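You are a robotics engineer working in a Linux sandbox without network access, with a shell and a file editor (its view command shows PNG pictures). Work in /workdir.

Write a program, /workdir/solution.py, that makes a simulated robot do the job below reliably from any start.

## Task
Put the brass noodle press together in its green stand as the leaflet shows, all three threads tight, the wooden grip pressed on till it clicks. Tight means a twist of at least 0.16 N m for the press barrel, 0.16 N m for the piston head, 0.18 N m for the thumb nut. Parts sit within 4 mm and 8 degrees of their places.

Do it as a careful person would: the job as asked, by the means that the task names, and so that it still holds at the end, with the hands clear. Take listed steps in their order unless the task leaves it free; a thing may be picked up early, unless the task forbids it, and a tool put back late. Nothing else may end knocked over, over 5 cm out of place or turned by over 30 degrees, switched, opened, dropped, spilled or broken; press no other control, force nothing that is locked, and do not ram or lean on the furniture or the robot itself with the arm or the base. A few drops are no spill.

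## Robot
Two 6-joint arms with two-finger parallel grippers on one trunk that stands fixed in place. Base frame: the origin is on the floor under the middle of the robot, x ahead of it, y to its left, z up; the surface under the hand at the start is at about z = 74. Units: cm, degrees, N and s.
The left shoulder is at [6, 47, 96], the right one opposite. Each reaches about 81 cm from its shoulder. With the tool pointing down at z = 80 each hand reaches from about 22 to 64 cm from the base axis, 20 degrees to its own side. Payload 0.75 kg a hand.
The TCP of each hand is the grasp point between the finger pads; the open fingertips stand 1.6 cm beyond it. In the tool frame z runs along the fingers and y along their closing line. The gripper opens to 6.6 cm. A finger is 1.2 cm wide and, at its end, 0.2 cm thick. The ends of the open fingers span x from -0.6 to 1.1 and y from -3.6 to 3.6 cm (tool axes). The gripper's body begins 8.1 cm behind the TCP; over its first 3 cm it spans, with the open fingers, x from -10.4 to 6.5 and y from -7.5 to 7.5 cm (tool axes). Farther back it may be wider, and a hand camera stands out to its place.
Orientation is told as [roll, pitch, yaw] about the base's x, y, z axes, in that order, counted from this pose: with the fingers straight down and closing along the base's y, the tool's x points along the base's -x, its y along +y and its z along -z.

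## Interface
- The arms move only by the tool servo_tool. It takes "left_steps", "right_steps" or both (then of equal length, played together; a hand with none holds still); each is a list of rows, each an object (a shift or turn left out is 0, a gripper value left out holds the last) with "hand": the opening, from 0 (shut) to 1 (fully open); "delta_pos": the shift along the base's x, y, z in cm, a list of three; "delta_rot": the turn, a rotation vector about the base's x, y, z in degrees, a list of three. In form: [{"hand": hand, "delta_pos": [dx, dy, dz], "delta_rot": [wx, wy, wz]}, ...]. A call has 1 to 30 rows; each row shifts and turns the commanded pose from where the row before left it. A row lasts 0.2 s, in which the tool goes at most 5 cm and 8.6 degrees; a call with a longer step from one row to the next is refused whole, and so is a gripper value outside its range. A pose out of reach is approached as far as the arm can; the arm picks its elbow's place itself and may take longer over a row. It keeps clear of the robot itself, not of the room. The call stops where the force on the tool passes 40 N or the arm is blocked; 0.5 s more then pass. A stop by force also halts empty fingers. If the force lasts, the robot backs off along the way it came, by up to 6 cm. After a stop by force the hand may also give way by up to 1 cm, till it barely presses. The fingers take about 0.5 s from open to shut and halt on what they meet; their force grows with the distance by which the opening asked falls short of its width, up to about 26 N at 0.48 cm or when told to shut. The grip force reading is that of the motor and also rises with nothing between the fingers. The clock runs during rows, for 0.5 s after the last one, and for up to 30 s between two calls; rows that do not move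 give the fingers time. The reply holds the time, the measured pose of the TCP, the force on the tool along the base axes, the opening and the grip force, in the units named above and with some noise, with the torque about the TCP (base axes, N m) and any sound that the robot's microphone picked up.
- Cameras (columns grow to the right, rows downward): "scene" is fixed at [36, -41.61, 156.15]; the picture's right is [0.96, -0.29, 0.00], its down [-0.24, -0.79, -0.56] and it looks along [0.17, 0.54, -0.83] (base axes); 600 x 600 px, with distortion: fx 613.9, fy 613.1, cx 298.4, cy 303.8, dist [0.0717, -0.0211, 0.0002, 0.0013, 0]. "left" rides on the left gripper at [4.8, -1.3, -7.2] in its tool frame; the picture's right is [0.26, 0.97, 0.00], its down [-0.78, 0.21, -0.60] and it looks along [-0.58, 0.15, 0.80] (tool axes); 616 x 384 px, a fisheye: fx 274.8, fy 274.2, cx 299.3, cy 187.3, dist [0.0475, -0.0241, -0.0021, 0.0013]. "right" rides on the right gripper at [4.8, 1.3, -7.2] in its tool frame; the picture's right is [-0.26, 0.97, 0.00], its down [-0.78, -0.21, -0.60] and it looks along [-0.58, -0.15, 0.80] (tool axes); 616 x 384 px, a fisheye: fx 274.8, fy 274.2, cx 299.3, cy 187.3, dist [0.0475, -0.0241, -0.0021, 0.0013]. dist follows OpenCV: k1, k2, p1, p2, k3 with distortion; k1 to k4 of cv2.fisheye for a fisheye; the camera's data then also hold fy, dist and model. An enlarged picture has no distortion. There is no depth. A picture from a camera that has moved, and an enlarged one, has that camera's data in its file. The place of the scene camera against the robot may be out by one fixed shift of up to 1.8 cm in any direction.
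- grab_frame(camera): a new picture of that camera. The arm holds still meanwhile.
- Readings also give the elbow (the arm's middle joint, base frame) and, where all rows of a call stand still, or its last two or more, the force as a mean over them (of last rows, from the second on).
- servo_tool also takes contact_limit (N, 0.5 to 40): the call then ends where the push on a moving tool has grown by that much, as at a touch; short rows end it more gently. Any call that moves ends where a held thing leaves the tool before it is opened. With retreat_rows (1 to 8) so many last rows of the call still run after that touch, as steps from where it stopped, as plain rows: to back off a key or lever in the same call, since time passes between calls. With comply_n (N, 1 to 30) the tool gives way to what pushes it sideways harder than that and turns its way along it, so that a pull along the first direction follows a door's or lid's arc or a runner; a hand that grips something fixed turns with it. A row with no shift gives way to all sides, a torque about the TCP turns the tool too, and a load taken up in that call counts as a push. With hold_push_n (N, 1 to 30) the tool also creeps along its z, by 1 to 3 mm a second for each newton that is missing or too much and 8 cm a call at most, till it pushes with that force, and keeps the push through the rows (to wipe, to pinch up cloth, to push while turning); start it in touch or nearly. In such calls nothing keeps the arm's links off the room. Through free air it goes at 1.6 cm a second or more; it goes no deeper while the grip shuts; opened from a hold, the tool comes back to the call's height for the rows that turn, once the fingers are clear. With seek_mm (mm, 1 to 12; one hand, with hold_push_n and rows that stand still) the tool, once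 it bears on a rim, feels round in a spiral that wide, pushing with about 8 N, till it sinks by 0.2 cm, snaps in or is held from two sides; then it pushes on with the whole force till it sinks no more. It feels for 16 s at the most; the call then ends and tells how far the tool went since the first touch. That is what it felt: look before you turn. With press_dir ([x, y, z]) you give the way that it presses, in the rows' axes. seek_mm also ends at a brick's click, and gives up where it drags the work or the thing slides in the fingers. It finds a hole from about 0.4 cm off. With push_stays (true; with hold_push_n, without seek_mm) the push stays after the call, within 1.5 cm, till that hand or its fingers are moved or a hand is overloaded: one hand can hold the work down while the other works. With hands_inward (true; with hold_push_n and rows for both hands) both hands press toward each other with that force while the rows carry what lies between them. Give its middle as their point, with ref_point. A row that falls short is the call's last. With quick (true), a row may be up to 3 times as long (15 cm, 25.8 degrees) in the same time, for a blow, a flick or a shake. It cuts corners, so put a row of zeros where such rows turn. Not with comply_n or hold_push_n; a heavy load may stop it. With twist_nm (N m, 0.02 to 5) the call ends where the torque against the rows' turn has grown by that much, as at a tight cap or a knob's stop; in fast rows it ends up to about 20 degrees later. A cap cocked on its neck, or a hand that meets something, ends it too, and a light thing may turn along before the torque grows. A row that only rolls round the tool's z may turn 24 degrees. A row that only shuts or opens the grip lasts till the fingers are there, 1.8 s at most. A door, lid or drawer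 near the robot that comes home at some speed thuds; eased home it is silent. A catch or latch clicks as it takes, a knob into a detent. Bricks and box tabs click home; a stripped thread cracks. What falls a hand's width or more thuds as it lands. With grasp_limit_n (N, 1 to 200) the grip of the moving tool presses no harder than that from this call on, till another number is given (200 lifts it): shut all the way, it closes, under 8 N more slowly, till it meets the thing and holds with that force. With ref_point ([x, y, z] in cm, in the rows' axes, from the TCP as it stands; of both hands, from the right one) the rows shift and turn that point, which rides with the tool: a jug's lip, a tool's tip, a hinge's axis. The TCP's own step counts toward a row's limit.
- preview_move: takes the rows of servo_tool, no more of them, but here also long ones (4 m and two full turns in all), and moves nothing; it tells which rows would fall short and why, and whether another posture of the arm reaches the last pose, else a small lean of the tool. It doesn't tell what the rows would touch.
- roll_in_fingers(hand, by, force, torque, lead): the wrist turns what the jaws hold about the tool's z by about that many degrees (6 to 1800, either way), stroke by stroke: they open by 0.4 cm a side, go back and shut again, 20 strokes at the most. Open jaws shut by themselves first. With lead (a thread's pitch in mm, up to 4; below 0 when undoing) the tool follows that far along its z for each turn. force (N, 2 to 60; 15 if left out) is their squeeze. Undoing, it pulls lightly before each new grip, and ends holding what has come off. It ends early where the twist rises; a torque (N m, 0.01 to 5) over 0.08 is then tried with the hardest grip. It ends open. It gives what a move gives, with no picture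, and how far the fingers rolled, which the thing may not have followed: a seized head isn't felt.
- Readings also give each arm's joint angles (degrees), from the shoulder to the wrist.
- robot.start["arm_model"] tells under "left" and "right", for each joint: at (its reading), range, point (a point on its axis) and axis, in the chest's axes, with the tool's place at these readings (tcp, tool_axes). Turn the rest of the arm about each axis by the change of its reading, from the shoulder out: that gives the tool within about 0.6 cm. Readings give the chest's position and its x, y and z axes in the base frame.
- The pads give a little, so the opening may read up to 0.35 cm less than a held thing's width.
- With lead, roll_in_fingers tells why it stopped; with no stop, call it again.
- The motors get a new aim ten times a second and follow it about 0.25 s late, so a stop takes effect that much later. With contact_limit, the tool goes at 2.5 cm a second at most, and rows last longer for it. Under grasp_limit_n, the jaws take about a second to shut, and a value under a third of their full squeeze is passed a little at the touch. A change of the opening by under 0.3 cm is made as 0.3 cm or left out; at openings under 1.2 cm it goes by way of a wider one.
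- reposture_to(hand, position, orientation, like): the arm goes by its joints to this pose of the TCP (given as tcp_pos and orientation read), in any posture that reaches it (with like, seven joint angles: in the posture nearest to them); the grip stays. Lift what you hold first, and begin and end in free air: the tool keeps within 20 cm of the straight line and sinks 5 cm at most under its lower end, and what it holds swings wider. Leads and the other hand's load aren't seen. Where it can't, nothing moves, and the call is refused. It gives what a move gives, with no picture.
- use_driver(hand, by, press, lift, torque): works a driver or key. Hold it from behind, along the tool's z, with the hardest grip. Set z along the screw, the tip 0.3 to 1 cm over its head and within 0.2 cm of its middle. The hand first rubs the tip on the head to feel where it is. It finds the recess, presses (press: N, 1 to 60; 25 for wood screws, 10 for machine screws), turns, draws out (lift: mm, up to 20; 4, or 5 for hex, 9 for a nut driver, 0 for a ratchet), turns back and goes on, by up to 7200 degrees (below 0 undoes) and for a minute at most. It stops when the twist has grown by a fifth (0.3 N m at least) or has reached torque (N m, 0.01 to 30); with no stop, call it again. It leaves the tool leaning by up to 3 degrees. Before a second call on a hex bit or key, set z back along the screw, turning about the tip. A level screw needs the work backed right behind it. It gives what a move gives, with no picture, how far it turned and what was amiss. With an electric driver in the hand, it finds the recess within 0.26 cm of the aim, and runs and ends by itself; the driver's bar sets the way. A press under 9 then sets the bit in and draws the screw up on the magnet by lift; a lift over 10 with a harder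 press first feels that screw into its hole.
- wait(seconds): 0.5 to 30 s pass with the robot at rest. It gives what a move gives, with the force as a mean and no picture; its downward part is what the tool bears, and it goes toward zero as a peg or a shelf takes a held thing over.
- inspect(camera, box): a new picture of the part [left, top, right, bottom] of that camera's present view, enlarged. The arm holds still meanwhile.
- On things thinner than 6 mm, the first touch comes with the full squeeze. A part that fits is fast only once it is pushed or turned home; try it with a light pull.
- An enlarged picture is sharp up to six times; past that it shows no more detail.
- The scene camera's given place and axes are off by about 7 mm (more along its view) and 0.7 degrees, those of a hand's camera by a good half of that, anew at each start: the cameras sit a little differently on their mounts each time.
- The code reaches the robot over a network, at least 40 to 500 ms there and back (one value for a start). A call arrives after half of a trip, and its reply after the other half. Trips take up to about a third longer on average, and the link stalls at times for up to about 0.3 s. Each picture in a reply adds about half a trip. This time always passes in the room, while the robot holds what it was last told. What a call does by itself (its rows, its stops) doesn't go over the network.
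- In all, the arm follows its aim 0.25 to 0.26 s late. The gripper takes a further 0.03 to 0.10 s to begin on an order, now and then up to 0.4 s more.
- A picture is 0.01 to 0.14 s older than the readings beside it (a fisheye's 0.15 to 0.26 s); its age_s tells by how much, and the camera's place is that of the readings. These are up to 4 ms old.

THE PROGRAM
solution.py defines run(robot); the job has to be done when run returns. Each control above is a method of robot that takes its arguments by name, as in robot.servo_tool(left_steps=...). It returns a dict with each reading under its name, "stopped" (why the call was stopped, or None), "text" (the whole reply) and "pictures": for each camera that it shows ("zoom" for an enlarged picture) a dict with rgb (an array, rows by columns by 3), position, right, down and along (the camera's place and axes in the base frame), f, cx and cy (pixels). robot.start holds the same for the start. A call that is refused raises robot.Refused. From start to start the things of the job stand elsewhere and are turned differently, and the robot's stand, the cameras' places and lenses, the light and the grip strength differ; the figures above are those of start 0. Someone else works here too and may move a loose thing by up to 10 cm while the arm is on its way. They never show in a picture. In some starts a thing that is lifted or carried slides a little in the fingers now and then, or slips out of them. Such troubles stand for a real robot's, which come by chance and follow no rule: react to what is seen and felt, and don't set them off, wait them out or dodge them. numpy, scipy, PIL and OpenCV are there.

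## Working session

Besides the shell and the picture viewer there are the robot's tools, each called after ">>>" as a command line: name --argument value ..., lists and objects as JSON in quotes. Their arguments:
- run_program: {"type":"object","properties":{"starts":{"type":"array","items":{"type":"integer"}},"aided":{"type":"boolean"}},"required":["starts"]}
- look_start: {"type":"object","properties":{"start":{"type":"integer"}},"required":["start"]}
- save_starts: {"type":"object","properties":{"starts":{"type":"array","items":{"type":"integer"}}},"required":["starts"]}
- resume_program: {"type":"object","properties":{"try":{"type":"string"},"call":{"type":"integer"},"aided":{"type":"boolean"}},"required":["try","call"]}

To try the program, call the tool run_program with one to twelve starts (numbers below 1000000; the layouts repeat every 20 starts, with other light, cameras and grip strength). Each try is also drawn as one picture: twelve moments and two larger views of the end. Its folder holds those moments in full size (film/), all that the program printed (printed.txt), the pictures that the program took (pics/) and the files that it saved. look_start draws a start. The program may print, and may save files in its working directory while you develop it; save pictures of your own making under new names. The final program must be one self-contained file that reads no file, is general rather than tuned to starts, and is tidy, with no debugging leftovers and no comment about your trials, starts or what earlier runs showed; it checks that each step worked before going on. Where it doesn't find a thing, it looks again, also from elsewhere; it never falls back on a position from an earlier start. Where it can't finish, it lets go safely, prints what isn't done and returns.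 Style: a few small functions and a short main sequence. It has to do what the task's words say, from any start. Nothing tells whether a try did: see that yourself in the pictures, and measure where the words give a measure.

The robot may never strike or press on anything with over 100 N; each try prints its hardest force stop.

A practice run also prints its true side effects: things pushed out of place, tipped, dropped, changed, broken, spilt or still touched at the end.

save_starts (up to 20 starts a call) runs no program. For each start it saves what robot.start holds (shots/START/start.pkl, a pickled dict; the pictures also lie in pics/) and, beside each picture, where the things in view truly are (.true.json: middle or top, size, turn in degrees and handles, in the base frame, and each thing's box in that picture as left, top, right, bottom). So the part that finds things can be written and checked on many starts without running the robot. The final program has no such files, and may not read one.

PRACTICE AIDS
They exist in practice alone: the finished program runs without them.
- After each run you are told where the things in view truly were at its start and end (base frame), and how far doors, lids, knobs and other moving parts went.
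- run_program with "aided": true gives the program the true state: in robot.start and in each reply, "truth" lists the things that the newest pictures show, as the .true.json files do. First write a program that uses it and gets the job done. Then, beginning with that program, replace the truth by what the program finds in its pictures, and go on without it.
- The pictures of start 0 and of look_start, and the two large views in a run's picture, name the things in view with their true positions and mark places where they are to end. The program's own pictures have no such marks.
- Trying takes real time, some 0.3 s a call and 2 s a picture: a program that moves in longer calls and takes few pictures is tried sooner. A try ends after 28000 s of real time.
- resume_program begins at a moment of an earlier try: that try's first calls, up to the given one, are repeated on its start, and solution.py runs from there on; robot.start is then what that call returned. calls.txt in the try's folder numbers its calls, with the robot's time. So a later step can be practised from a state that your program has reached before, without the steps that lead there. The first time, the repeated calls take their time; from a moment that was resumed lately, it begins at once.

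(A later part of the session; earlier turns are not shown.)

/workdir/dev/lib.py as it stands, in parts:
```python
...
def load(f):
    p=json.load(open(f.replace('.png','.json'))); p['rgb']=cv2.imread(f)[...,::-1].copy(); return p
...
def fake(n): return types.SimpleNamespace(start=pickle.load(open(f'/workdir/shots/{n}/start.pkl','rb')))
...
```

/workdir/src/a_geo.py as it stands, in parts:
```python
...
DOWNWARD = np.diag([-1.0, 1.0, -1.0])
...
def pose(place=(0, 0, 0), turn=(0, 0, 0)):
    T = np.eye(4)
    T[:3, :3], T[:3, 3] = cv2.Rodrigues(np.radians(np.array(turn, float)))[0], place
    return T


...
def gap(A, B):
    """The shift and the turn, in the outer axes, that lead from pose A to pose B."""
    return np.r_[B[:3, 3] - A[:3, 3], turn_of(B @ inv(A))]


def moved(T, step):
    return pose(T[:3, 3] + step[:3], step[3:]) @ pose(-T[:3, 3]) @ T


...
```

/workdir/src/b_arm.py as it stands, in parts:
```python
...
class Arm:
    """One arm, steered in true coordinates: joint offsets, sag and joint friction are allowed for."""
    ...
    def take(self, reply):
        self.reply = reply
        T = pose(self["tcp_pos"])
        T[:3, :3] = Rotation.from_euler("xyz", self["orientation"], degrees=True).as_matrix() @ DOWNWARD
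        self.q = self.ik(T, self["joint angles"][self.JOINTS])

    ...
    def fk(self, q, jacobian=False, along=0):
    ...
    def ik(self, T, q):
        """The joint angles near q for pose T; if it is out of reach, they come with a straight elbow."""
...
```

```bash
cd /workdir && n=$(grep -n "tighten \['', 'head'\]" runs/036_start4/notes.txt | head -1 | cut -d: -f1); tail -n +$((n-4)) runs/036_start4/notes.txt | cut -c1-230 | head -150
```

```text
  look 244 right head held True m=0.51 moved [ 0.05 -0.02  0.02  0.43 -0.6   0.03] sd [0.02 0.01 0.  ] ERR [ 0.06 -0.14  0.06  0.    0.2   0.  ]
   seated True
    grip right calls 245-245 6.6 -> 6.59 TRUE [51.2, 3.9, 89.8] yaw -66.0 tilt 0
  look 247 right head  True m=0.64 moved [ 0.08 -0.07  0.05  0.15 -0.26  0.  ] sd [0.02 0.01 0.01] ERR [ 0.06 -0.02  0.07  0.    0.45  0.  ]
tighten ['', 'head'] call 247 t=None
plan_strokes ['', 'head'] call 247 t=None
   strokes right 46 [98.4 -1.6]
    grip right calls 248-248 6.6 -> 6.59 TRUE [51.2, 3.9, 89.8] yaw -66.0 tilt 0
  look 250 right head  True m=0.53 moved [-0.01  0.26 -0.06  0.2   0.36  0.  ] sd [0.01 0.02 0.  ] ERR [0.09 0.22 0.01 0.   0.32 0.  ]
    swing 251 True to -3 [ 0.33 -0.19 -0.09] T [ 0.09 -0.12 -0.02] F [ -7.7 -15.9   0.6] TRUE [51.2, 3.9, 89.8] yaw -66.0 tilt 0
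    swing 252 True to 97 [0.38 0.32 1.28] T [ 0.1  -0.05 -0.07] F [-16.6 -13.2   0.6] TRUE [51.2, 4.0, 89.8] yaw -62.0 tilt 0
    swing 253 True to 77 [0.23 0.83 0.88] T [0.01 0.09 0.15] F [13.5 11.6 -3.5] TRUE [51.2, 4.0, 89.8] yaw -62.0 tilt 0
    swing 254 True to 98 [ 0.07 -0.02  0.47] T [-0.13  0.07  0.  ] F [1.2 0.8 2. ] TRUE [51.2, 4.0, 89.8] yaw -62.0 tilt 0
    swing 255 True to 78 [0.06 0.6  0.65] T [0.02 0.08 0.16] F [14.3 11.3 -4.5] TRUE [51.2, 4.0, 89.8] yaw -62.0 tilt 0
    swing 256 True to 98 [0.09 0.1  0.35] T [-0.05 -0.03 -0.11] F [-17.4 -12.9   1.8] TRUE [51.2, 4.0, 89.8] yaw -62.0 tilt 0
    swing 257 True to 78 [-0.02  0.47  0.4 ] T [-0.03  0.06  0.12] F [14.   9.7 -3.9] TRUE [51.2, 4.0, 89.8] yaw -62.0 tilt 0
    swing 258 True to 98 [-0.02 -0.01  0.04] T [ 0.08 -0.05  0.  ] F [-17.5 -14.3   0.8] TRUE [51.2, 4.0, 89.8] yaw -62.0 tilt 0
    lower right calls 259-265 miss [-0.08  0.06  0.09] F [3.6 2.5 0.4]
    grip right calls 266-266 0 -> 5.69 TRUE [51.2, 4.0, 89.8] yaw -62.0 tilt 0
    swing 267 True to -3 [-0.01  0.01 -0.11] T [ 0.34 -0.08  0.02] F [ -9.8 -17.6   4. ] TRUE [51.3, 4.1, 89.8] yaw -162.0 tilt 1
    grip right calls 268-268 6.6 -> 6.59 TRUE [51.1, 3.9, 89.7] yaw -162.0 tilt 0
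    swing 269 True to 99 [0.03 0.07 0.02] T [ 0.05  0.02 -0.07] F [-16.9 -12.5   1.9] TRUE [51.1, 3.9, 89.7] yaw -162.0 tilt 0
    grip right calls 270-270 0 -> 5.66 TRUE [51.2, 4.0, 89.7] yaw -162.0 tilt 0
    swing 271 True to -3 [-0.17 -0.02 -0.27] T [ 0.26 -0.12  0.04] F [ -9.3 -18.6   3.6] TRUE [51.5, 4.2, 89.7] yaw 98.0 tilt 2
    grip right calls 272-272 6.6 -> 6.59 TRUE [51.1, 3.9, 89.7] yaw 98.0 tilt 0
    swing 273 True to 98 [0.06 0.03 0.01] T [ 0.11 -0.02 -0.04] F [-16.8 -13.3   1. ] TRUE [51.2, 4.0, 89.7] yaw 98.0 tilt 0
    grip right calls 274-274 0 -> 5.62 TRUE [51.2, 4.0, 89.7] yaw 98.0 tilt 0
    swing 275 True to -4 [-0.21  0.23  0.23] T [ 0.01 -0.09  0.06] F [-10.1 -18.8   1.4] TRUE [51.1, 3.9, 89.6] yaw 0.0 tilt 0
    grip right calls 276-276 6.6 -> 6.55 TRUE [51.1, 3.9, 89.6] yaw -1.0 tilt 0
    swing 277 True to 98 [-0.03 -0.03  0.06] T [-0.12  0.07  0.01] F [-4.5 -3.3  1.9] TRUE [51.1, 3.9, 89.6] yaw 0.0 tilt 0
    grip right calls 278-278 0 -> 5.66 TRUE [51.3, 4.0, 89.6] yaw -1.0 tilt 1
    swing 279 True to -4 [-0.15  0.08 -0.18] T [ 0.26 -0.15  0.01] F [-10.1 -17.5   2.9] TRUE [51.2, 4.0, 89.6] yaw -101.0 tilt 1
    grip right calls 280-280 6.6 -> 6.59 TRUE [51.1, 3.9, 89.5] yaw -101.0 tilt 0
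    swing 281 True to 98 [-0.06  0.09  0.03] T [-0.03 -0.05 -0.09] F [-16.7 -12.2   2.3] TRUE [51.2, 3.9, 89.5] yaw -101.0 tilt 0
    grip right calls 282-282 0 -> 5.69 TRUE [51.3, 4.0, 89.6] yaw -101.0 tilt 1
    swing 283 True to -4 [-0.09  0.14 -0.12] T [-0.04 -0.17  0.08] F [-10.6 -19.4   2.8] TRUE [51.2, 4.0, 89.5] yaw 161.0 tilt 0
    grip right calls 284-284 6.6 -> 6.59 TRUE [51.2, 4.0, 89.5] yaw 161.0 tilt 0
    swing 285 True to 99 [ 0.08 -0.08 -0.  ] T [-0.03 -0.08 -0.07] F [-15.9 -12.    1.8] TRUE [51.2, 4.0, 89.5] yaw 162.0 tilt 0
    grip right calls 286-286 0 -> 5.69 TRUE [51.3, 4.0, 89.5] yaw 162.0 tilt 0
    swing 287 True to -4 [-0.13  0.01 -0.28] T [ 0.14 -0.12  0.03] F [-11.3 -18.2   4.1] TRUE [51.3, 4.1, 89.5] yaw 61.0 tilt 1
    grip right calls 288-288 6.6 -> 6.59 TRUE [51.2, 3.9, 89.4] yaw 61.0 tilt 0
    swing 289 True to 98 [ 0.01 -0.04  0.04] T [ 0.    0.02 -0.14] F [-17.6 -12.7   2.2] TRUE [51.2, 4.0, 89.4] yaw 61.0 tilt 0
    grip right calls 290-290 0 -> 5.66 TRUE [51.2, 4.0, 89.4] yaw 61.0 tilt 0
    swing 291 True to -4 [-0.23  0.07 -0.19] T [ 0.14 -0.07  0.04] F [-10.6 -19.1   3.3] TRUE [51.3, 4.1, 89.4] yaw -39.0 tilt 1
    grip right calls 292-292 6.6 -> 6.59 TRUE [51.2, 3.9, 89.4] yaw -39.0 tilt 0
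    swing 293 True to 98 [-0.02 -0.04  0.08] T [ 0.01 -0.04 -0.06] F [-17.  -12.9   2.3] TRUE [51.2, 4.0, 89.4] yaw -38.0 tilt 0
    grip right calls 294-294 0 -> 5.58 TRUE [51.2, 4.0, 89.4] yaw -38.0 tilt 0
    swing 295 True to -4 [-0.24  0.18  0.13] T [ 0.01 -0.18  0.02] F [ -9.9 -19.5  -0.5] TRUE [51.1, 3.9, 89.3] yaw -137.0 tilt 0
    grip right calls 296-296 6.6 -> 6.59 TRUE [51.1, 3.9, 89.3] yaw -137.0 tilt 0
    swing 297 True to 98 [-0.03 -0.01 -0.  ] T [ 0.09 -0.02 -0.09] F [-17.3 -13.    1.8] TRUE [51.1, 4.0, 89.3] yaw -137.0 tilt 0
    grip right calls 298-298 0 -> 5.66 TRUE [51.3, 4.0, 89.3] yaw -137.0 tilt 0
    swing 299 True to -4 [-0.22 -0.04 -0.26] T [-0.04  0.1  -0.02] F [ -6.2 -11.3   3.9] TRUE [51.4, 4.1, 89.3] yaw 122.0 tilt 1
    grip right calls 300-300 6.6 -> 6.59 TRUE [51.2, 4.0, 89.3] yaw 122.0 tilt 0
    swing 301 True to 98 [ 0.03 -0.11  0.07] T [ 0.   -0.06 -0.12] F [-16.7 -11.9   2.6] TRUE [51.2, 4.0, 89.3] yaw 123.0 tilt 0
    grip right calls 302-302 0 -> 5.62 TRUE [51.2, 4.0, 89.3] yaw 123.0 tilt 0
    swing 303 True to -4 [-0.28  0.25  0.02] T [ 0.09 -0.11  0.08] F [-13.7 -26.    2.2] TRUE [50.9, 3.8, 89.3] yaw 24.0 tilt 1
    grip right calls 304-304 6.6 -> 6.59 TRUE [51.1, 3.9, 89.2] yaw 24.0 tilt 0
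    swing 305 True to 98 [ 0.01  0.02 -0.03] T [ 0.05 -0.05 -0.03] F [-16.9 -12.6   2.4] TRUE [51.1, 3.9, 89.2] yaw 24.0 tilt 0
    grip right calls 306-306 0 -> 5.66 TRUE [51.3, 4.0, 89.2] yaw 24.0 tilt 1
   >> 307 servo_tool stopped in row 19 (right hand): the torque grew by the amount asked; the commanded pose is now the measured one
    swing 307 False to 5 [-0.12  0.09 -0.13] T [-0.1   0.01 -0.14] F [10.1 16.5 -0.1] TRUE [51.0, 4.0, 89.2] yaw -65.0 tilt 0
    grip right calls 308-308 6.6 -> 6.55 TRUE [51.0, 4.0, 89.2] yaw -65.0 tilt 0
    swing 309 True to 101 [ 0.26 -0.17 -0.01] T [ 0.15 -0.06 -0.03] F [-17.3 -13.    1.7] TRUE [51.0, 4.0, 89.2] yaw -64.0 tilt 0
    swing 310 True to 78 [0.34 0.85 0.39] T [-0.04  0.05  0.13] F [13.7 11.2 -5.7] TRUE [51.1, 4.0, 89.2] yaw -65.0 tilt 0
    swing 311 True to 99 [0.09 0.19 0.03] T [ 0.09  0.   -0.09] F [-17.3 -13.3   2.2] TRUE [51.1, 4.0, 89.2] yaw -64.0 tilt 0
    grip right calls 312-312 0 -> 5.69 TRUE [51.1, 4.1, 89.2] yaw -65.0 tilt 0
    swing 314 True to 0 [-0.12 -0.14 -0.25] T [-0.11 -0.3   0.26] F [ -8.9 -18.1   3.2] TRUE [49.3, 4.4, 89.5] yaw -97.0 tilt 16
    grip right calls 315-315 6.6 -> 6.55 TRUE [48.9, 4.5, 89.4] yaw -96.0 tilt 18
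    swing 316 True to 97 [-0.84  0.71 -0.17] T [ 0.11 -0.08 -0.07] F [-16.9 -13.9   2.1] TRUE [52.3, 4.9, 89.9] yaw -76.0 tilt 0
    swing 317 True to 78 [0.58 0.44 0.2 ] T [0.04 0.   0.05] F [ 8.7  6.1 -3.7] TRUE [51.3, 4.9, 89.9] yaw -75.0 tilt 5
    swing 318 True to 98 [-0.26  0.24  0.02] T [ 0.08 -0.12 -0.04] F [-16.4 -14.5   2.9] TRUE [51.6, 5.1, 89.9] yaw -63.0 tilt 5
    swing 319 True to 79 [1.14 0.07 0.38] T [-0.12 -0.02  0.2 ] F [13.6 11.9 -5.3] TRUE [48.3, 4.6, 89.3] yaw -67.0 tilt 20
    swing 320 True to 99 [ 0.47 -0.17  0.33] T [ 0.09 -0.04  0.02] F [-18.  -14.5   1.6] TRUE [48.8, 4.1, 89.3] yaw -53.0 tilt 20
    swing 321 True to 78 [0.68 0.22 0.25] T [-0.01  0.09  0.15] F [13.5 10.3 -5.5] TRUE [48.9, 4.1, 89.3] yaw -54.0 tilt 20
    swing 322 True to 99 [ 0.31 -0.28  0.22] T [ 0.1  -0.06 -0.06] F [-17.6 -14.6   1.2] TRUE [49.1, 4.0, 89.3] yaw -50.0 tilt 20
    swing 323 True to 78 [0.59 0.52 0.23] T [-0.07  0.07  0.09] F [14.7 13.  -4.8] TRUE [49.1, 4.0, 89.3] yaw -50.0 tilt 20
    swing 324 True to 99 [ 0.18 -0.22  0.04] T [ 0.12 -0.06 -0.03] F [-18.6 -14.3   1.9] TRUE [49.2, 3.9, 89.4] yaw -48.0 tilt 20
    swing 325 True to 78 [0.45 0.66 0.18] T [-0.11  0.07  0.14] F [13.7 10.9 -4.4] TRUE [49.2, 3.9, 89.4] yaw -48.0 tilt 20
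    swing 326 True to 99 [ 0.19 -0.24  0.03] T [0.   0.01 0.  ] F [-9.9 -7.   0.7] TRUE [49.2, 3.9, 89.4] yaw -48.0 tilt 20
    swing 327 True to 78 [0.41 0.86 0.18] T [-0.04  0.05  0.14] F [13.  10.2 -5.1] TRUE [49.3, 3.9, 89.4] yaw -47.0 tilt 19
tighten TROUBLE the hand does not come back to the start of its stroke call 327
let_go [''] call 327 t=780.1
    grip left calls 328-328 6.6 -> 6.59 TRUE [49.3, 3.9, 89.4] yaw -47.0 tilt 19
    grip right calls 330-330 6.6 -> 6.55 TRUE [49.4, 3.9, 89.4] yaw -45.0 tilt 19
tighten ['', 'head'] call 330 t=788.8
plan_strokes ['', 'head'] call 330 t=788.8
   strokes right 46 [98.54 -1.46]
    grip right calls 331-331 6.6 -> 6.55 TRUE [49.4, 3.9, 89.4] yaw -45.0 tilt 19
   >> 332 servo_tool stops so far: 1, the hardest at 40 N | stopped in row 27 (right hand): the force on the tool passed its limit at 40 N (the readings are from after the stop); the commanded pose is now the measured one
tighten TROUBLE the right arm was stopped: stopped in row 27 (right hand): the force on the tool passed its limit at 40 N (the readings are from after the stop); the commanded pose is now the measured one call 332
let_go [''] call 332 t=799.7
   >> 333 servo_tool stops so far: 1, the hardest at 40 N
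    grip left calls 333-333 6.6 -> 6.59 TRUE [49.8, 4.1, 89.5] yaw -45.0 tilt 16
   >> 334 servo_tool stops so far: 1, the hardest at 40 N
   >> 335 servo_tool stops so far: 1, the hardest at 40 N
    grip right calls 335-335 6.6 -> 6.55 TRUE [49.5, 3.9, 89.4] yaw -43.0 tilt 17
tighten ['', 'head'] call 335 t=807.8
plan_strokes ['', 'head'] call 335 t=807.8
   strokes right 46 [98.54 -1.46]
   >> 336 servo_tool stops so far: 1, the hardest at 40 N
    grip right calls 336-336 6.6 -> 6.55 TRUE [49.5, 3.9, 89.4] yaw -43.0 tilt 17
   >> 337 servo_tool stops so far: 1, the hardest at 40 N
  look 339 right head  False m=0.19 moved [-1.14 -0.15 -0.25 -0.25 -1.01 -0.  ] sd [0.02 0.04 0.01] ERR [ 0.54  0.19  0.95  0.    1.1  17.  ]
tighten TROUBLE the head is not seen upright in its place call 339
let_go [''] call 339 t=None
   >> 340 servo_tool stops so far: 1, the hardest at 40 N
    grip left calls 340-340 6.6 -> 6.59 TRUE [49.5, 3.8, 89.4] yaw -43.0 tilt 17
   >> 341 servo_tool stops so far: 1, the hardest at 40 N
   >> 342 servo_tool stops so far: 1, the hardest at 40 N
    grip right calls 342-342 6.6 -> 6.55 TRUE [49.5, 3.8, 89.4] yaw -43.0 tilt 17
tighten ['', 'head'] call 342 t=826.9
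plan_strokes ['', 'head'] call 342 t=826.9
   strokes right 46 [98.54 -1.46]
   >> 343 servo_tool stops so far: 1, the hardest at 40 N
    grip right calls 343-343 6.6 -> 6.55 TRUE [49.5, 3.8, 89.4] yaw -43.0 tilt 17
   >> 344 servo_tool stops so far: 1, the hardest at 40 N
  look 346 right head  False m=0.16 moved [-0.65  0.04 -0.37 -0.19 -2.7  -0.01] sd [0.03 0.05 0.01] ERR [ 0.83  0.57 -0.03  0.    2.78 17.  ]
tighten TROUBLE the head is not seen upright in its place call 346
let_go [''] call 346 t=None
   >> 347 servo_tool stops so far: 1, the hardest at 40 N
    grip left calls 347-347 6.6 -> 6.59 TRUE [49.5, 3.6, 89.4] yaw -40.0 tilt 17
   >> 348 servo_tool stops so far: 1, the hardest at 40 N
   >> 349 servo_tool stops so far: 1, the hardest at 40 N
    grip right calls 349-349 6.6 -> 6.55 TRUE [49.5, 3.8, 89.4] yaw -38.0 tilt 15
tighten ['', 'head'] call 349 t=846.4
plan_strokes ['', 'head'] call 349 t=846.4
   strokes right 46 [98.54 -1.46]
   >> 350 servo_tool stops so far: 1, the hardest at 40 N
    grip right calls 350-350 6.6 -> 6.55 TRUE [49.5, 3.8, 89.4] yaw -38.0 tilt 15
   >> 351 servo_tool stops so far: 1, the hardest at 40 N
  look 353 right head  False m=0.14 moved [-1.12 -0.01 -1.41  2.07 -3.27 -0.03] sd [0.02 0.04 0.01] ERR [ 0.4   0.07 -1.07  0.    4.11 15.  ]
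tighten TROUBLE the head is not seen upright in its place call 353
let_go [''] call 353 t=None
   >> 354 servo_tool stops so far: 1, the hardest at 40 N
    grip left calls 354-354 6.6 -> 6.59 TRUE [49.4, 3.9, 89.4] yaw -38.0 tilt 15
   >> 355 servo_tool stops so far: 1, the hardest at 40 N
   >> 356 servo_tool stops so far: 1, the hardest at 40 N
    grip right calls 356-356 6.6 -> 6.55 TRUE [49.5, 3.8, 89.4] yaw -39.0 tilt 14
```

```bash
cd /workdir && n=$(grep -n "tighten \['', 'head'\]" runs/036_start7/notes.txt | head -1 | cut -d: -f1); tail -n +$((n-4)) runs/036_start7/notes.txt | cut -c1-200 | grep -v "grip right" | head -90
```

```text
  look 264 right head held True m=0.51 moved [-0.03 -0.01  0.   -0.39  0.89 -0.07] sd [0.02 0.01 0.  ] ERR [0.26 0.14 0.38 0.   0.25 0.  ]
   seated True
  look 267 right head  True m=0.63 moved [ 0.12  0.01  0.15  0.29  0.24 -0.  ] sd [0.02 0.01 0.01] ERR [0.27 0.13 0.4  0.   0.04 0.  ]
tighten ['', 'head'] call 267 t=None
plan_strokes ['', 'head'] call 267 t=None
   strokes right 46 [93.4  3.4]
  look 270 right head  True m=0.61 moved [-0.38  0.31 -0.03 -0.15 -0.45 -0.  ] sd [0.01 0.02 0.01] ERR [-0.16  0.46  0.37  0.    0.49  0.  ]
    swing 271 True to 6 [ 0.53 -0.29  0.31] T [0.07 0.06 0.14] F [-11.5 -20.7   1.2] TRUE [51.1, 4.0, 89.8] yaw -70.0 tilt 0
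    swing 272 True to 98 [ 0.58 -0.46  0.04] T [-0.09  0.   -0.1 ] F [-7.8 -5.5 -0.3] TRUE [51.1, 4.0, 89.8] yaw -69.0 tilt 0
    swing 273 True to 75 [ 0.27 -0.2  -0.16] T [-0.02  0.08  0.14] F [16.9 12.4 -3.8] TRUE [51.1, 4.0, 89.8] yaw -69.0 tilt 0
    swing 274 True to 95 [ 0.34 -0.13 -0.19] T [ 0.08 -0.01 -0.07] F [-20.5 -14.6   0.5] TRUE [51.1, 4.0, 89.8] yaw -69.0 tilt 0
    swing 275 True to 74 [0.05 0.16 0.06] T [-0.02  0.08  0.15] F [17.3 12.8 -4.1] TRUE [51.1, 4.0, 89.8] yaw -69.0 tilt 0
    swing 276 True to 94 [-0.06 -0.04 -0.  ] T [-0.05 -0.04 -0.16] F [-19.4 -13.8   0.9] TRUE [51.1, 4.0, 89.8] yaw -69.0 tilt 0
    lower right calls 277-283 miss [0.04 0.09 0.21] F [0.3 0.1 2. ]
    swing 285 True to 6 [-0.17  0.34 -0.18] T [ 0.05 -0.11  0.21] F [-10.6 -21.5   2.3] TRUE [50.8, 4.1, 89.8] yaw -157.0 tilt 1
    swing 287 True to 94 [0.12 0.08 0.05] T [ 0.17  0.02 -0.09] F [-18.3 -12.9   1.6] TRUE [51.1, 4.1, 89.7] yaw -137.0 tilt 0
    swing 289 True to 6 [-0.24  0.41 -0.23] T [-0.21 -0.14  0.22] F [-12.2 -21.6   2.3] TRUE [51.0, 4.0, 89.7] yaw 136.0 tilt 0
    swing 291 True to 93 [ 0.04 -0.05  0.07] T [ 0.02 -0.06 -0.11] F [-19.4 -14.3   1.9] TRUE [51.1, 4.1, 89.7] yaw 156.0 tilt 0
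    swing 293 True to 6 [-0.31  0.41 -0.24] T [-0.05 -0.06  0.14] F [ -7.1 -15.7   2.6] TRUE [51.0, 4.0, 89.6] yaw 68.0 tilt 0
    swing 295 True to 94 [ 0.06  0.03 -0.03] T [ 0.12  0.08 -0.15] F [-19.4 -14.3   2.4] TRUE [51.1, 4.1, 89.6] yaw 85.0 tilt 0
    swing 297 True to 6 [-0.32  0.44 -0.29] T [-0.1   0.03  0.16] F [ -9.4 -20.8   3.5] TRUE [51.0, 4.0, 89.6] yaw 0.0 tilt 0
    swing 299 True to 93 [-0.06  0.09  0.05] T [-0.06 -0.04 -0.12] F [-19.  -14.2   2.1] TRUE [51.1, 4.1, 89.6] yaw 20.0 tilt 0
    swing 301 True to 6 [-0.28  0.37 -0.2 ] T [-0.2  -0.07  0.26] F [-11.2 -21.5   2.9] TRUE [51.1, 4.0, 89.6] yaw -67.0 tilt 0
    swing 303 True to 93 [0.12 0.03 0.03] T [ 0.08  0.07 -0.07] F [-17.5 -11.7   2.6] TRUE [51.1, 4.1, 89.6] yaw -45.0 tilt 0
    swing 305 True to 6 [-0.27  0.26 -0.22] T [ 0.09 -0.02  0.21] F [-11.5 -22.6   3.1] TRUE [51.0, 4.2, 89.6] yaw -133.0 tilt 1
    swing 307 True to 94 [-0.   -0.07  0.13] T [ 0.08  0.08 -0.08] F [-15.  -10.4   1.9] TRUE [51.2, 4.0, 89.5] yaw -91.0 tilt 0
    swing 309 True to 6 [-0.25  0.42 -0.23] T [ 0.03 -0.15  0.16] F [-10.  -19.5   1.3] TRUE [50.9, 4.0, 89.5] yaw -179.0 tilt 1
    swing 311 True to 93 [-0.01  0.12  0.  ] T [ 0.08  0.09 -0.13] F [-20.4 -14.    2.8] TRUE [51.1, 4.1, 89.5] yaw -158.0 tilt 0
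    swing 313 True to 6 [-0.24  0.33 -0.22] T [-0.21  0.11  0.11] F [ -4.6 -10.6   4. ] TRUE [51.1, 4.1, 89.5] yaw 115.0 tilt 0
    swing 315 True to 94 [0.04 0.   0.03] T [ 0.1   0.02 -0.12] F [-21.  -13.9   1.1] TRUE [51.1, 4.1, 89.5] yaw 140.0 tilt 0
    swing 317 True to 6 [-0.35  0.31 -0.27] T [-0.02  0.05  0.23] F [ -8.9 -19.9   2. ] TRUE [51.1, 4.1, 89.4] yaw 51.0 tilt 0
    swing 319 True to 93 [-0.01 -0.04 -0.  ] T [ 0.06  0.07 -0.07] F [-14.1 -10.9   1.9] TRUE [51.2, 4.1, 89.4] yaw 91.0 tilt 0
    swing 321 True to 6 [-0.32  0.34 -0.3 ] T [ 0.03 -0.1   0.21] F [-10.6 -22.5   2.7] TRUE [51.0, 4.1, 89.4] yaw 3.0 tilt 0
    swing 323 True to 93 [-0.02 -0.01 -0.03] T [ 0.11  0.07 -0.2 ] F [-19.1 -14.3   2.5] TRUE [51.1, 4.1, 89.4] yaw 51.0 tilt 0
    swing 325 True to 7 [-0.38  0.28 -0.32] T [ 0.1  -0.12  0.15] F [-11.7 -22.6   3.1] TRUE [51.1, 4.2, 89.4] yaw -38.0 tilt 1
    swing 327 True to 93 [-0.04  0.   -0.03] T [ 0.1   0.06 -0.13] F [-19.  -15.2   1.8] TRUE [51.1, 4.1, 89.4] yaw 3.0 tilt 0
    swing 329 True to 6 [-0.26  0.27 -0.35] T [ 0.09 -0.09  0.18] F [ -8.2 -18.7   3. ] TRUE [51.0, 4.2, 89.4] yaw -85.0 tilt 0
    swing 331 True to 94 [ 0.03 -0.12  0.04] T [ 0.07  0.08 -0.18] F [-20.  -14.    2.7] TRUE [51.1, 4.1, 89.4] yaw -44.0 tilt 0
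    swing 333 True to 7 [-0.28  0.31 -0.27] T [ 0.   -0.09  0.17] F [ -9.6 -20.2   2.3] TRUE [50.8, 4.1, 89.4] yaw -132.0 tilt 1
    swing 335 True to 93 [ 0.03  0.05 -0.02] T [ 0.12  0.08 -0.19] F [-19.1 -13.8   2.5] TRUE [51.1, 4.1, 89.3] yaw -94.0 tilt 0
    swing 337 True to 6 [-0.28  0.33 -0.29] T [-0.16 -0.06  0.27] F [-12.7 -22.6   3.4] TRUE [51.0, 4.1, 89.3] yaw 179.0 tilt 0
    swing 339 True to 93 [-0.24  0.23  0.01] T [ 0.09  0.03 -0.19] F [-18.9 -14.1   3. ] TRUE [51.1, 4.1, 89.3] yaw -145.0 tilt 0
    swing 340 True to 74 [0.3  0.14 0.2 ] T [-0.02  0.08  0.15] F [15.9 11.7 -4.9] TRUE [51.1, 4.1, 89.3] yaw -145.0 tilt 0
    swing 341 True to 94 [ 0.12 -0.09  0.06] T [ 0.1   0.09 -0.18] F [-20.1 -13.3   2.3] TRUE [51.1, 4.1, 89.3] yaw -144.0 tilt 0
   >> 343 servo_tool stopped in row 5 (right hand): the torque grew by the amount asked; the commanded pose is now the measured one
    swing 343 False to 79 [-0.02  0.2  -0.36] T [ 0.03 -0.21 -0.09] F [-12.2  -7.8   0.5] TRUE [50.7, 3.8, 89.4] yaw -153.0 tilt 2
    swing 345 True to 94 [-0.22 -0.16  0.27] T [ 0.08  0.04 -0.14] F [-17.1 -12.    2.1] TRUE [51.1, 4.0, 89.3] yaw -150.0 tilt 0
    swing 346 True to 74 [0.2  0.45 0.33] T [-0.05  0.03  0.14] F [15.4 12.1 -4.8] TRUE [51.1, 4.0, 89.3] yaw -152.0 tilt 0
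    swing 347 True to 94 [-0.36  0.15  0.04] T [ 0.03 -0.02 -0.13] F [-17.7 -13.4   3.2] TRUE [51.2, 4.0, 89.3] yaw -150.0 tilt 0
    swing 348 True to 74 [0.52 0.58 0.26] T [-0.08  0.08  0.14] F [15.9 11.9 -5.7] TRUE [51.1, 4.0, 89.3] yaw -151.0 tilt 0
    swing 349 True to 93 [-0.15  0.25  0.02] T [ 0.12 -0.09 -0.06] F [-19.1 -14.1   2.9] TRUE [51.2, 4.1, 89.3] yaw -150.0 tilt 0
    swing 350 True to 74 [0.53 0.55 0.2 ] T [-0.09  0.    0.14] F [15.4 11.7 -6.1] TRUE [51.1, 4.0, 89.3] yaw -158.0 tilt 0
    swing 351 True to 94 [-0.01  0.01  0.15] T [ 0.07  0.   -0.11] F [-18.  -14.1   2.8] TRUE [51.1, 4.1, 89.3] yaw -154.0 tilt 0
   >> 353 servo_tool stopped in row 5 (right hand): the torque grew by the amount asked; the commanded pose is now the measured one
    swing 353 False to 83 [ 0.08  0.39 -0.32] T [ 0.26 -0.09 -0.06] F [-14.   -9.8  -0.2] TRUE [50.5, 3.6, 89.4] yaw -158.0 tilt 3
  look 356 right head  True m=0.59 moved [ 0.08 -0.07  0.31 -0.14 -0.03 -0.  ] sd [0.01 0.02 0.01] ERR [-0.08  0.4   0.34  0.    0.57  0.  ]
tighten TROUBLE the head is not tight call 356
let_go [''] call 356 t=None
    grip left calls 357-357 6.6 -> 6.6 TRUE [51.1, 4.0, 89.3] yaw -159.0 tilt 0
tighten ['', 'head'] call 359 t=986.3
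plan_strokes ['', 'head'] call 359 t=986.3
   strokes right 46 [93.74  3.74]
   >> 361 servo_tool right hand out of reach, approached as far as the arm can: row 22 (row 22: the arm is stretched; short by 2.2 cm and 0.0 degrees)
tighten TROUBLE the right arm was stopped: out of reach call 361
let_go [''] call 361 t=995.3
    grip left calls 362-362 6.6 -> 6.6 TRUE [51.8, 4.9, 89.5] yaw -159.0 tilt 5
tighten ['', 'head'] call 364 t=1003.8
plan_strokes ['', 'head'] call 364 t=1003.8
   strokes right 46 [93.74  3.74]
   >> 366 servo_tool stops so far: 1, the hardest at 40 N | stopped in row 27 (right hand): the force on the tool passed its limit at 40 N (the readings are from after the stop); the commanded pose is
tighten TROUBLE the right arm was stopped: stopped in row 27 (right hand): the force on the tool passed its limit at 40 N (the readings are from after the stop); the commanded pose is now the measured
let_go [''] call 366 t=1014.5
   >> 367 servo_tool stops so far: 1, the hardest at 40 N
    grip left calls 367-367 6.6 -> 6.6 TRUE [53.6, 5.6, 89.6] yaw -170.0 tilt 13
   >> 368 servo_tool stops so far: 1, the hardest at 40 N
   >> 369 servo_tool stops so far: 1, the hardest at 40 N
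tighten ['', 'head'] call 369 t=1023.5
plan_strokes ['', 'head'] call 369 t=1023.5
   strokes right 46 [93.74  3.74]
   >> 370 servo_tool stops so far: 1, the hardest at 40 N
   >> 371 servo_tool stops so far: 2, the hardest at 40 N | stopped in row 26 (right hand): the force on the tool passed its limit at 40 N (the readings are from after the stop); the commanded pose is
tighten TROUBLE the right arm was stopped: stopped in row 26 (right hand): the force on the tool passed its limit at 40 N (the readings are from after the stop); the commanded pose is now the measured
let_go [''] call 371 t=1033.1
   >> 372 servo_tool stops so far: 2, the hardest at 40 N
    grip left calls 372-372 6.6 -> 6.6 TRUE [51.1, 4.0, 89.3] yaw -170.0 tilt 0
   >> 373 servo_tool stops so far: 2, the hardest at 40 N
   >> 374 servo_tool stops so far: 2, the hardest at 40 N
tighten ['', 'head'] call 374 t=1042.3
plan_strokes ['', 'head'] call 374 t=1042.3
   strokes right 46 [93.74  3.74]
```

```bash
cd /workdir && n=$(grep -n "fit \['', 'washer'\]" runs/036_start17/notes.txt | head -1 | cut -d: -f1); tail -n +$((n-12)) runs/036_start17/notes.txt | cut -c1-230 | head -60; for s in 2 14; do echo == $s; grep -n -B14 -m1 -e "tighten TROUBLE" runs/036_start$s/notes.txt | cut -c1-200; done
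```

```text
set_down ['', 'crank', 0] call 416 t=956.1
  look 417 right crank held True m=0.71 moved [-0.   -0.03  0.06  0.18 -0.29 -0.21] sd [0.01 0.01 0.01] ERR [-0.24  0.31  0.05  0.5   0.62  1.  ]
  look 418 right head  True m=0.69 moved [ 0.01 -0.01  0.03 -0.04  0.    0.  ] sd [0.03 0.03 0.02] ERR [-0.13  0.12  0.06  0.    0.58  0.  ]
    settle right calls 419-423 miss [-0.02 -0.05  0.04] rot [ 0.73 -1.06  0.48]
  look 424 right crank held True m=0.71 moved [ 0.   -0.01  0.06 -0.75  0.04 -0.12] sd [0.01 0.01 0.  ] ERR [-0.2   0.28  0.03  0.4   2.    1.  ]
  look 425 right head  True m=0.65 moved [-0.02  0.02 -0.02  0.05 -0.03  0.  ] sd [0.01 0.02 0.02] ERR [-0.16  0.13  0.03  0.    0.55  0.  ]
    settle right calls 426-433 miss [-0.02 -0.06 -0.04] rot [-1.05  1.39  0.36]
    lower right calls 434-441 miss [-0.1   0.02  0.01] F [1.2 2.6 4.1]
  look 442 right crank held True m=0.65 moved [-0.02 -0.03  0.07 -0.37 -0.   -0.18] sd [0.01 0.01 0.01] ERR [-0.15  0.2   0.19 -0.17  1.81  2.  ]
   seated True
    grip right calls 443-443 3.76 -> 3.73 TRUE [51.1, 3.9, 94.7] yaw -91.0 tilt 0
  look 445 right crank  True m=0.68 moved [ 0.04 -0.    0.01 -0.34  0.27 -1.19] sd [0.01 0.01 0.01] ERR [-0.13  0.18  0.05 -0.19  0.64  0.  ]
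fit ['', 'washer'] call 445 t=None
locate ['', 'washer'] call 445 t=None
  look 447 right washer  True m=0.64 moved [-0.15  1.12  0.81  0.04 -0.03 -0.  ] sd [0.06 0.04 0.14] ERR [0.01 0.01 0.24 0.   0.35 0.  ]
pick ['', 'washer'] call 448 t=None
plan ['', 'washer'] call 448 t=None
   plan right heading -5 turn 155
    grip right calls 449-449 4.36 -> 4.32 TRUE [47.1, -24.0, 75.8] yaw -90.0 tilt 0
  look 451 right washer  True m=0.55 moved [-0.05 -0.04  0.05  0.09 -0.04  0.  ] sd [0.04 0.01 0.03] ERR [-0.03 -0.03  0.29  0.    0.31  0.  ]
    settle right calls 452-453 miss [-0.02  0.03 -0.19] rot [ 0.44 -0.53 -0.14]
  look 454 right washer  True m=0.54 moved [ 0.02 -0.14  0.03  0.03 -0.04 -0.  ] sd [0.04 0.01 0.02] ERR [-0.02 -0.17  0.32  0.    0.32  0.  ]
    settle right calls 455-455 miss [0.01 0.03 0.11] rot [ 0.46 -0.52 -0.12]
    lower right calls 456-459 miss [-0.09  0.02 -0.06] F [-5.3 -4.1  5.8]
    grip right calls 460-460 0 -> 2.08 TRUE [47.2, -24.0, 75.9] yaw -90.0 tilt 1
place ['', 'washer', 155] call 460 t=1037.8
set_down ['', 'washer', 155] call 461 t=1043.5
  look 462 right washer held True m=0.67 moved [ 0.05  0.08  0.01 -0.11 -1.4  -0.14] sd [0.09 0.02 0.03] ERR [-0.16  0.2   0.05  0.    2.09  2.  ]
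  look 463 right head  True m=0.69 moved [ 0.03 -0.03 -0.01  0.07  0.    0.  ] sd [0.02 0.01 0.02] ERR [-0.12  0.09  0.02  0.    0.49  0.  ]
   >> 466 servo_tool heard: thud
   >> 470 servo_tool stops so far: 1, the hardest at 40 N | stopped in row 6 (right hand): the force on the tool passed its limit at 40 N (the readings are from after the stop); the commanded pose is now the measured one
set_down TROUBLE the right arm was stopped: stopped in row 6 (right hand): the force on the tool passed its limit at 40 N (the readings are from after the stop); the commanded pose is now the measured one call 470
place TROUBLE the right arm was stopped: stopped in row 6 (right hand): the force on the tool passed its limit at 40 N (the readings are from after the stop); the commanded pose is now the measured one call 470
fit TROUBLE the right arm was stopped: stopped in row 6 (right hand): the force on the tool passed its limit at 40 N (the readings are from after the stop); the commanded pose is now the measured one call 470
let_go [''] call 470 t=1061.8
   >> 471 servo_tool stops so far: 1, the hardest at 40 N
    grip right calls 471-471 0 -> 0.51 TRUE [54.8, 37.6, 75.9] yaw -69.0 tilt 90
   >> 472 servo_tool stops so far: 1, the hardest at 40 N
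    grip left calls 472-472 6.6 -> 6.59 TRUE [54.8, 37.6, 75.9] yaw -69.0 tilt 90
   >> 473 servo_tool stops so far: 1, the hardest at 40 N
    grip right calls 473-473 2.01 -> 2.0 TRUE [54.8, 37.6, 75.9] yaw -69.0 tilt 90
   >> 474 servo_tool heard: thud | stops so far: 1, the hardest at 40 N
   >> 475 servo_tool stops so far: 1, the hardest at 40 N
    grip right calls 475-475 6.6 -> 6.59 TRUE [54.8, 37.6, 75.9] yaw -69.0 tilt 90
fit ['', 'washer'] call 475 t=1072.3
locate ['', 'washer'] call 475 t=1072.3
   >> 476 servo_tool stops so far: 1, the hardest at 40 N
  look 478 right washer  False m=0.11 moved [-0.64  0.22 -0.2   0.06 -0.03  0.  ] sd [0.15 0.09 0.44] ERR [ -8.35 -61.55   1.32   0.     0.32  90.  ]
survey ['', '', False] call 478 t=None
   >> 479 servo_tool stops so far: 1, the hardest at 40 N
   found washer None
survey ['', '', True] call 487 t=None
   >> 488 servo_tool stops so far: 1, the hardest at 40 N
   >> 490 servo_tool stops so far: 1, the hardest at 40 N
   >> 492 servo_tool stops so far: 1, the hardest at 40 N
   >> 494 servo_tool stops so far: 1, the hardest at 40 N
   >> 496 servo_tool stops so far: 1, the hardest at 40 N
   >> 497 servo_tool stops so far: 1, the hardest at 40 N
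   >> 499 servo_tool stops so far: 1, the hardest at 40 N
   >> 501 servo_tool stops so far: 1, the hardest at 40 N
== 2
281-    grip right calls 344-344 0 -> 5.66 TRUE [51.2, 4.0, 89.3] yaw 108.0 tilt 0
282-    swing 345 True to 2 [ 0.03 -0.07 -0.27] T [-0.04 -0.11  0.21] F [-11.  -21.7   3.4] TRUE [51.1, 4.1, 89.2] yaw 11.0 tilt 0
283-    grip right calls 346-346 6.6 -> 6.61 TRUE [51.1, 4.0, 89.2] yaw 11.0 tilt 0
284-    swing 347 True to 99 [-0.01  0.05  0.03] T [ 0.11  0.07 -0.13] F [-19.1 -13.    2.2] TRUE [51.2, 4.0, 89.2] yaw 36.0 tilt 0
285-    grip right calls 348-348 0 -> 5.74 TRUE [51.2, 4.0, 89.2] yaw 36.0 tilt 0
286-    swing 349 True to 2 [-0.11 -0.01 -0.27] T [-0.02 -0.04  0.42] F [-10.6 -20.7   3.4] TRUE [51.2, 4.1, 89.2] yaw -56.0 tilt 1
287-    grip right calls 350-350 6.6 -> 6.61 TRUE [51.1, 4.0, 89.2] yaw -56.0 tilt 0
288-    swing 351 True to 98 [-0.02 -0.01  0.06] T [ 0.06  0.   -0.12] F [-17.6 -12.6   2.5] TRUE [51.2, 4.0, 89.2] yaw -53.0 tilt 0
289-    grip right calls 352-352 0 -> 5.74 TRUE [51.2, 4.0, 89.2] yaw -53.0 tilt 0
290-   >> 353 servo_tool stopped in row 6 (right hand): the torque grew by the amount asked; the commanded pose is now the measured one
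291-    swing 353 False to 77 [ 0.19  0.49 -0.36] T [-0.07 -0.11 -0.2 ] F [-10.3  -8.    0.8] TRUE [50.7, 3.7, 89.2] yaw -63.0 tilt 2
292-    grip right calls 354-354 6.6 -> 6.61 TRUE [51.1, 4.0, 89.2] yaw -63.0 tilt 0
293-   >> 355 servo_tool stops so far: 1, the hardest at 40 N | stopped in row 8 (right hand): the force on the tool passed its limit at 40 N (the readings are from after the stop); the commanded pose
294-    swing 355 False to 98 [-0.38 -0.81 -2.31] T [ 0.11 -0.07  0.08] F [-14.9 -10.8   1.4] TRUE [51.0, 4.0, 89.2] yaw -62.0 tilt 0
295:tighten TROUBLE the hand does not come back to the start of its stroke call 355
== 14
105-  look 160 left barrel  True m=0.55 moved [-0.01  0.06  0.01  0.55  0.73  0.  ] sd [0.01 0.01 0.01] ERR [-0.05  0.06  0.09  0.    0.7   0.  ]
106-tighten ['', 'barrel'] call 160 t=None
107-plan_strokes ['', 'barrel'] call 160 t=None
108-   strokes left 30 [ 11.53 -98.47]
109-    grip left calls 161-161 6.6 -> 6.48 TRUE [51.1, 4.0, 81.7] yaw -143.0 tilt 0
110-  look 163 left barrel  True m=0.52 moved [-0.03 -0.09 -0.04 -0.69  0.15  0.01] sd [0.01 0.01 0.01] ERR [-0.07  0.02  0.05  0.    0.96  0.  ]
111-    swing 164 True to -103 [0.51 0.3  0.37] T [ 0.18  0.06 -0.01] F [-9.3  5.1  0.2] TRUE [51.1, 4.0, 81.7] yaw -143.0 tilt 0
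112-    swing 165 True to 9 [0.03 0.23 0.94] T [-0.02 -0.13 -0.07] F [-12.3  16.6  -0.5] TRUE [51.1, 4.0, 81.7] yaw -143.0 tilt 0
113-    swing 166 True to -10 [0.1  0.19 0.44] T [0.03 0.02 0.13] F [  8.5 -11.5  -3.3] TRUE [51.1, 4.0, 81.7] yaw -143.0 tilt 0
114-    swing 167 True to 11 [ 0.01 -0.1   0.51] T [ 0.03 -0.12 -0.14] F [-10.2  14.7  -0.1] TRUE [51.1, 4.0, 81.7] yaw -143.0 tilt 0
115-    swing 168 True to -10 [0.06 0.3  0.23] T [-0.02  0.18  0.19] F [ 12.2 -15.1  -2.3] TRUE [51.1, 4.0, 81.7] yaw -143.0 tilt 0
116-    swing 169 True to 11 [ 0.01 -0.12  0.18] T [-0.08  0.01 -0.13] F [-12.3  16.6  -0.1] TRUE [51.1, 4.0, 81.7] yaw -143.0 tilt 0
117-    lower left calls 170-172 miss [-0.08  0.17 -1.99] F [-2.7  4.6  1. ]
118-    grip left calls 173-173 0 -> 0.3 TRUE [51.4, 3.0, 82.3] yaw -177.0 tilt 11
119:tighten TROUBLE the fingers missed the barrel call 173
```

```bash
cd /workdir && cat > dev/kp.py <<'E'
exec(open('/workdir/dev/lib.py').read())
def series(run,side):
    L=pickle.load(open(run+'/log.pkl','rb')); st=int(run.split('_start')[1])
    arm=Arm(types.SimpleNamespace(start={**L[0][2],'pictures':fake(0).start['pictures']}),side); out=[]; T0=arm.fk(arm.q)
    for i,(n,k,o) in enumerate(L):
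        if n!='servo_tool' or not k.get(side+'_steps'): continue
        arm.take(o); T,J=arm.fk(arm.q,True); J=J.copy(); J[:3]*=180/np.pi/100
        out.append(dict(i=i,rows=k[side+'_steps'],q=arm.q,T=T,tau=J.T@np.r_[arm['force'],arm['torque']],stop=o['stopped'] or ('reach' if 'out of reach' in o['text'] else None),open=float(arm['opening']),F=arm['force']))
    return arm,T0,out
def roll(C,rows):
    for r in rows: C=moved(C,np.r_[r['delta_pos'],r['delta_rot']])
    return C
if __name__=='__main__':
  for run in sys.argv[1:]:
    for side in ('left','right'):
        arm,T0,S=series(glob.glob('runs/'+run)[0],side)
        n=next((j for j,s in enumerate(S) if s['stop']),len(S)); S=S[:n]
        N=pose(T0[:3,3]); N[:3,:3]=DOWNWARD
        def data(x):
            C=moved(T0,x); D=[]
            for s in S: C=roll(C,s['rows']); D.append(arm.ik(C,s['q']))
            return np.array(D)
        keep=np.array([s['q'][2]>40 for s in S]); Q=np.array([s['q'] for s in S]); tau=np.array([s['tau'] for s in S])
        def grav(q):
            T,J=arm.fk(q,True); return np.c_[J[2],arm.fk(q,True,-20)[1][2],np.ones(6)]
        Gv=np.array([grav(q) for q in Q])
        def fitj(x,show=False):
            D=data(x)-Q; res=[]
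            for j in range(6):
                A=np.c_[tau[:,j],Gv[:,j,:2]][keep]; c=np.linalg.lstsq(A,D[keep,j],rcond=None)[0]; r=A@c-D[keep,j]; res.append(r)
                if show: print('   joint',j,'deg/Nm %.3f'%c[0],'grav',c[1:],'rms %.3f'%r.std(),'tau range',np.percentile(tau[keep,j],[3,97]))
            return np.clip(np.concatenate(res),-1,1)
        x=least_squares(fitj,gap(T0,N),diff_step=None,x_scale=1,max_nfev=4,jac='3-point' if 0 else '2-point').x if 0 else None
        x=gap(T0,N)
        for it in range(3):
            r0=fitj(x); Jx=np.array([(fitj(x+e*0.1)-r0)/0.1 for e in np.eye(6)]).T; x=x-np.linalg.lstsq(Jx,r0,rcond=None)[0]
        print(run,side,len(S),'start offset',x,'nominal',gap(T0,N)[3:],'cmd',moved(T0,x)[:3,3]); fitj(x,True)
E
python3 dev/kp.py 036_start2 036_start0
```

```text
036_start2 left 148 start offset [-0.01  0.09  0.75 -1.09 -0.5  -0.18] nominal [-1.1  -0.6   0.11] cmd [ 27.21  10.09 107.53]
   joint 0 deg/Nm -0.107 grav [0. 0.] rms 0.200 tau range [-2.17  2.15]
   joint 1 deg/Nm -0.094 grav [ 4.59 -4.45] rms 0.393 tau range [-3.12  2.15]
   joint 2 deg/Nm -0.139 grav [-1.29  2.48] rms 0.388 tau range [-3.35  4.74]
   joint 3 deg/Nm -0.091 grav [  -0.96 -511.88] rms 0.170 tau range [-0.41  0.37]
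   joint 4 deg/Nm 0.020 grav [  -0.19 -420.65] rms 0.287 tau range [-1.91  3.86]
   joint 5 deg/Nm -1.726 grav [-8409.21 12765.76] rms 0.186 tau range [-0.12  0.1 ]
036_start2 right 126 start offset [-0.31 -0.01  1.05  1.34 -0.82  0.14] nominal [ 1.   -0.8  -0.41] cmd [ 33.47 -10.04 104.79]
   joint 0 deg/Nm -0.147 grav [0. 0.] rms 0.197 tau range [-2.86  0.7 ]
   joint 1 deg/Nm -0.274 grav [ 4.11 -3.64] rms 0.417 tau range [-2.09  2.4 ]
   joint 2 deg/Nm -0.125 grav [ 1.74 -1.96] rms 0.332 tau range [-2.37  4.53]
   joint 3 deg/Nm -0.172 grav [   5.75 3627.99] rms 0.276 tau range [-0.32  0.26]
   joint 4 deg/Nm -0.006 grav [  2.57 414.52] rms 0.262 tau range [-2.57  3.87]
   joint 5 deg/Nm -2.583 grav [10410.33 -9322.18] rms 0.272 tau range [-0.18  0.09]
036_start0 left 137 start offset [ 0.04 -0.09  0.68 -0.85 -0.9  -0.45] nominal [-0.8  -0.9   0.21] cmd [ 37.63  18.05 101.8 ]
   joint 0 deg/Nm -0.072 grav [0. 0.] rms 0.122 tau range [-2.03  1.9 ]
   joint 1 deg/Nm -0.135 grav [ 3.6  -3.39] rms 0.373 tau range [-2.54  2.47]
   joint 2 deg/Nm -0.103 grav [-1.86  3.34] rms 0.320 tau range [-2.87  4.33]
   joint 3 deg/Nm -0.115 grav [   4.87 1733.99] rms 0.210 tau range [-0.43  0.32]
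   joint 4 deg/Nm 0.008 grav [   4.67 1637.31] rms 0.230 tau range [-1.81  3.47]
   joint 5 deg/Nm -2.391 grav [135282.12 635756.51] rms 0.278 tau range [-0.13  0.09]
036_start0 right 112 start offset [-0.    0.06  0.95  1.24 -0.87 -0.19] nominal [ 1.   -0.8  -0.31] cmd [ 32.73 -13.08 100.16]
   joint 0 deg/Nm -0.160 grav [0. 0.] rms 0.295 tau range [-3.88  0.69]
   joint 1 deg/Nm -0.167 grav [ 3.14 -2.59] rms 0.407 tau range [-1.71  2.82]
   joint 2 deg/Nm -0.083 grav [ 2.08 -2.01] rms 0.452 tau range [-2.97  5.06]
   joint 3 deg/Nm 0.206 grav [  1.55 172.63] rms 0.214 tau range [-0.35  0.35]
   joint 4 deg/Nm -0.036 grav [   2.18 -255.35] rms 0.302 tau range [-2.78  4.25]
   joint 5 deg/Nm -2.635 grav [1505.71 3268.93] rms 0.293 tau range [-0.27  0.13]
```

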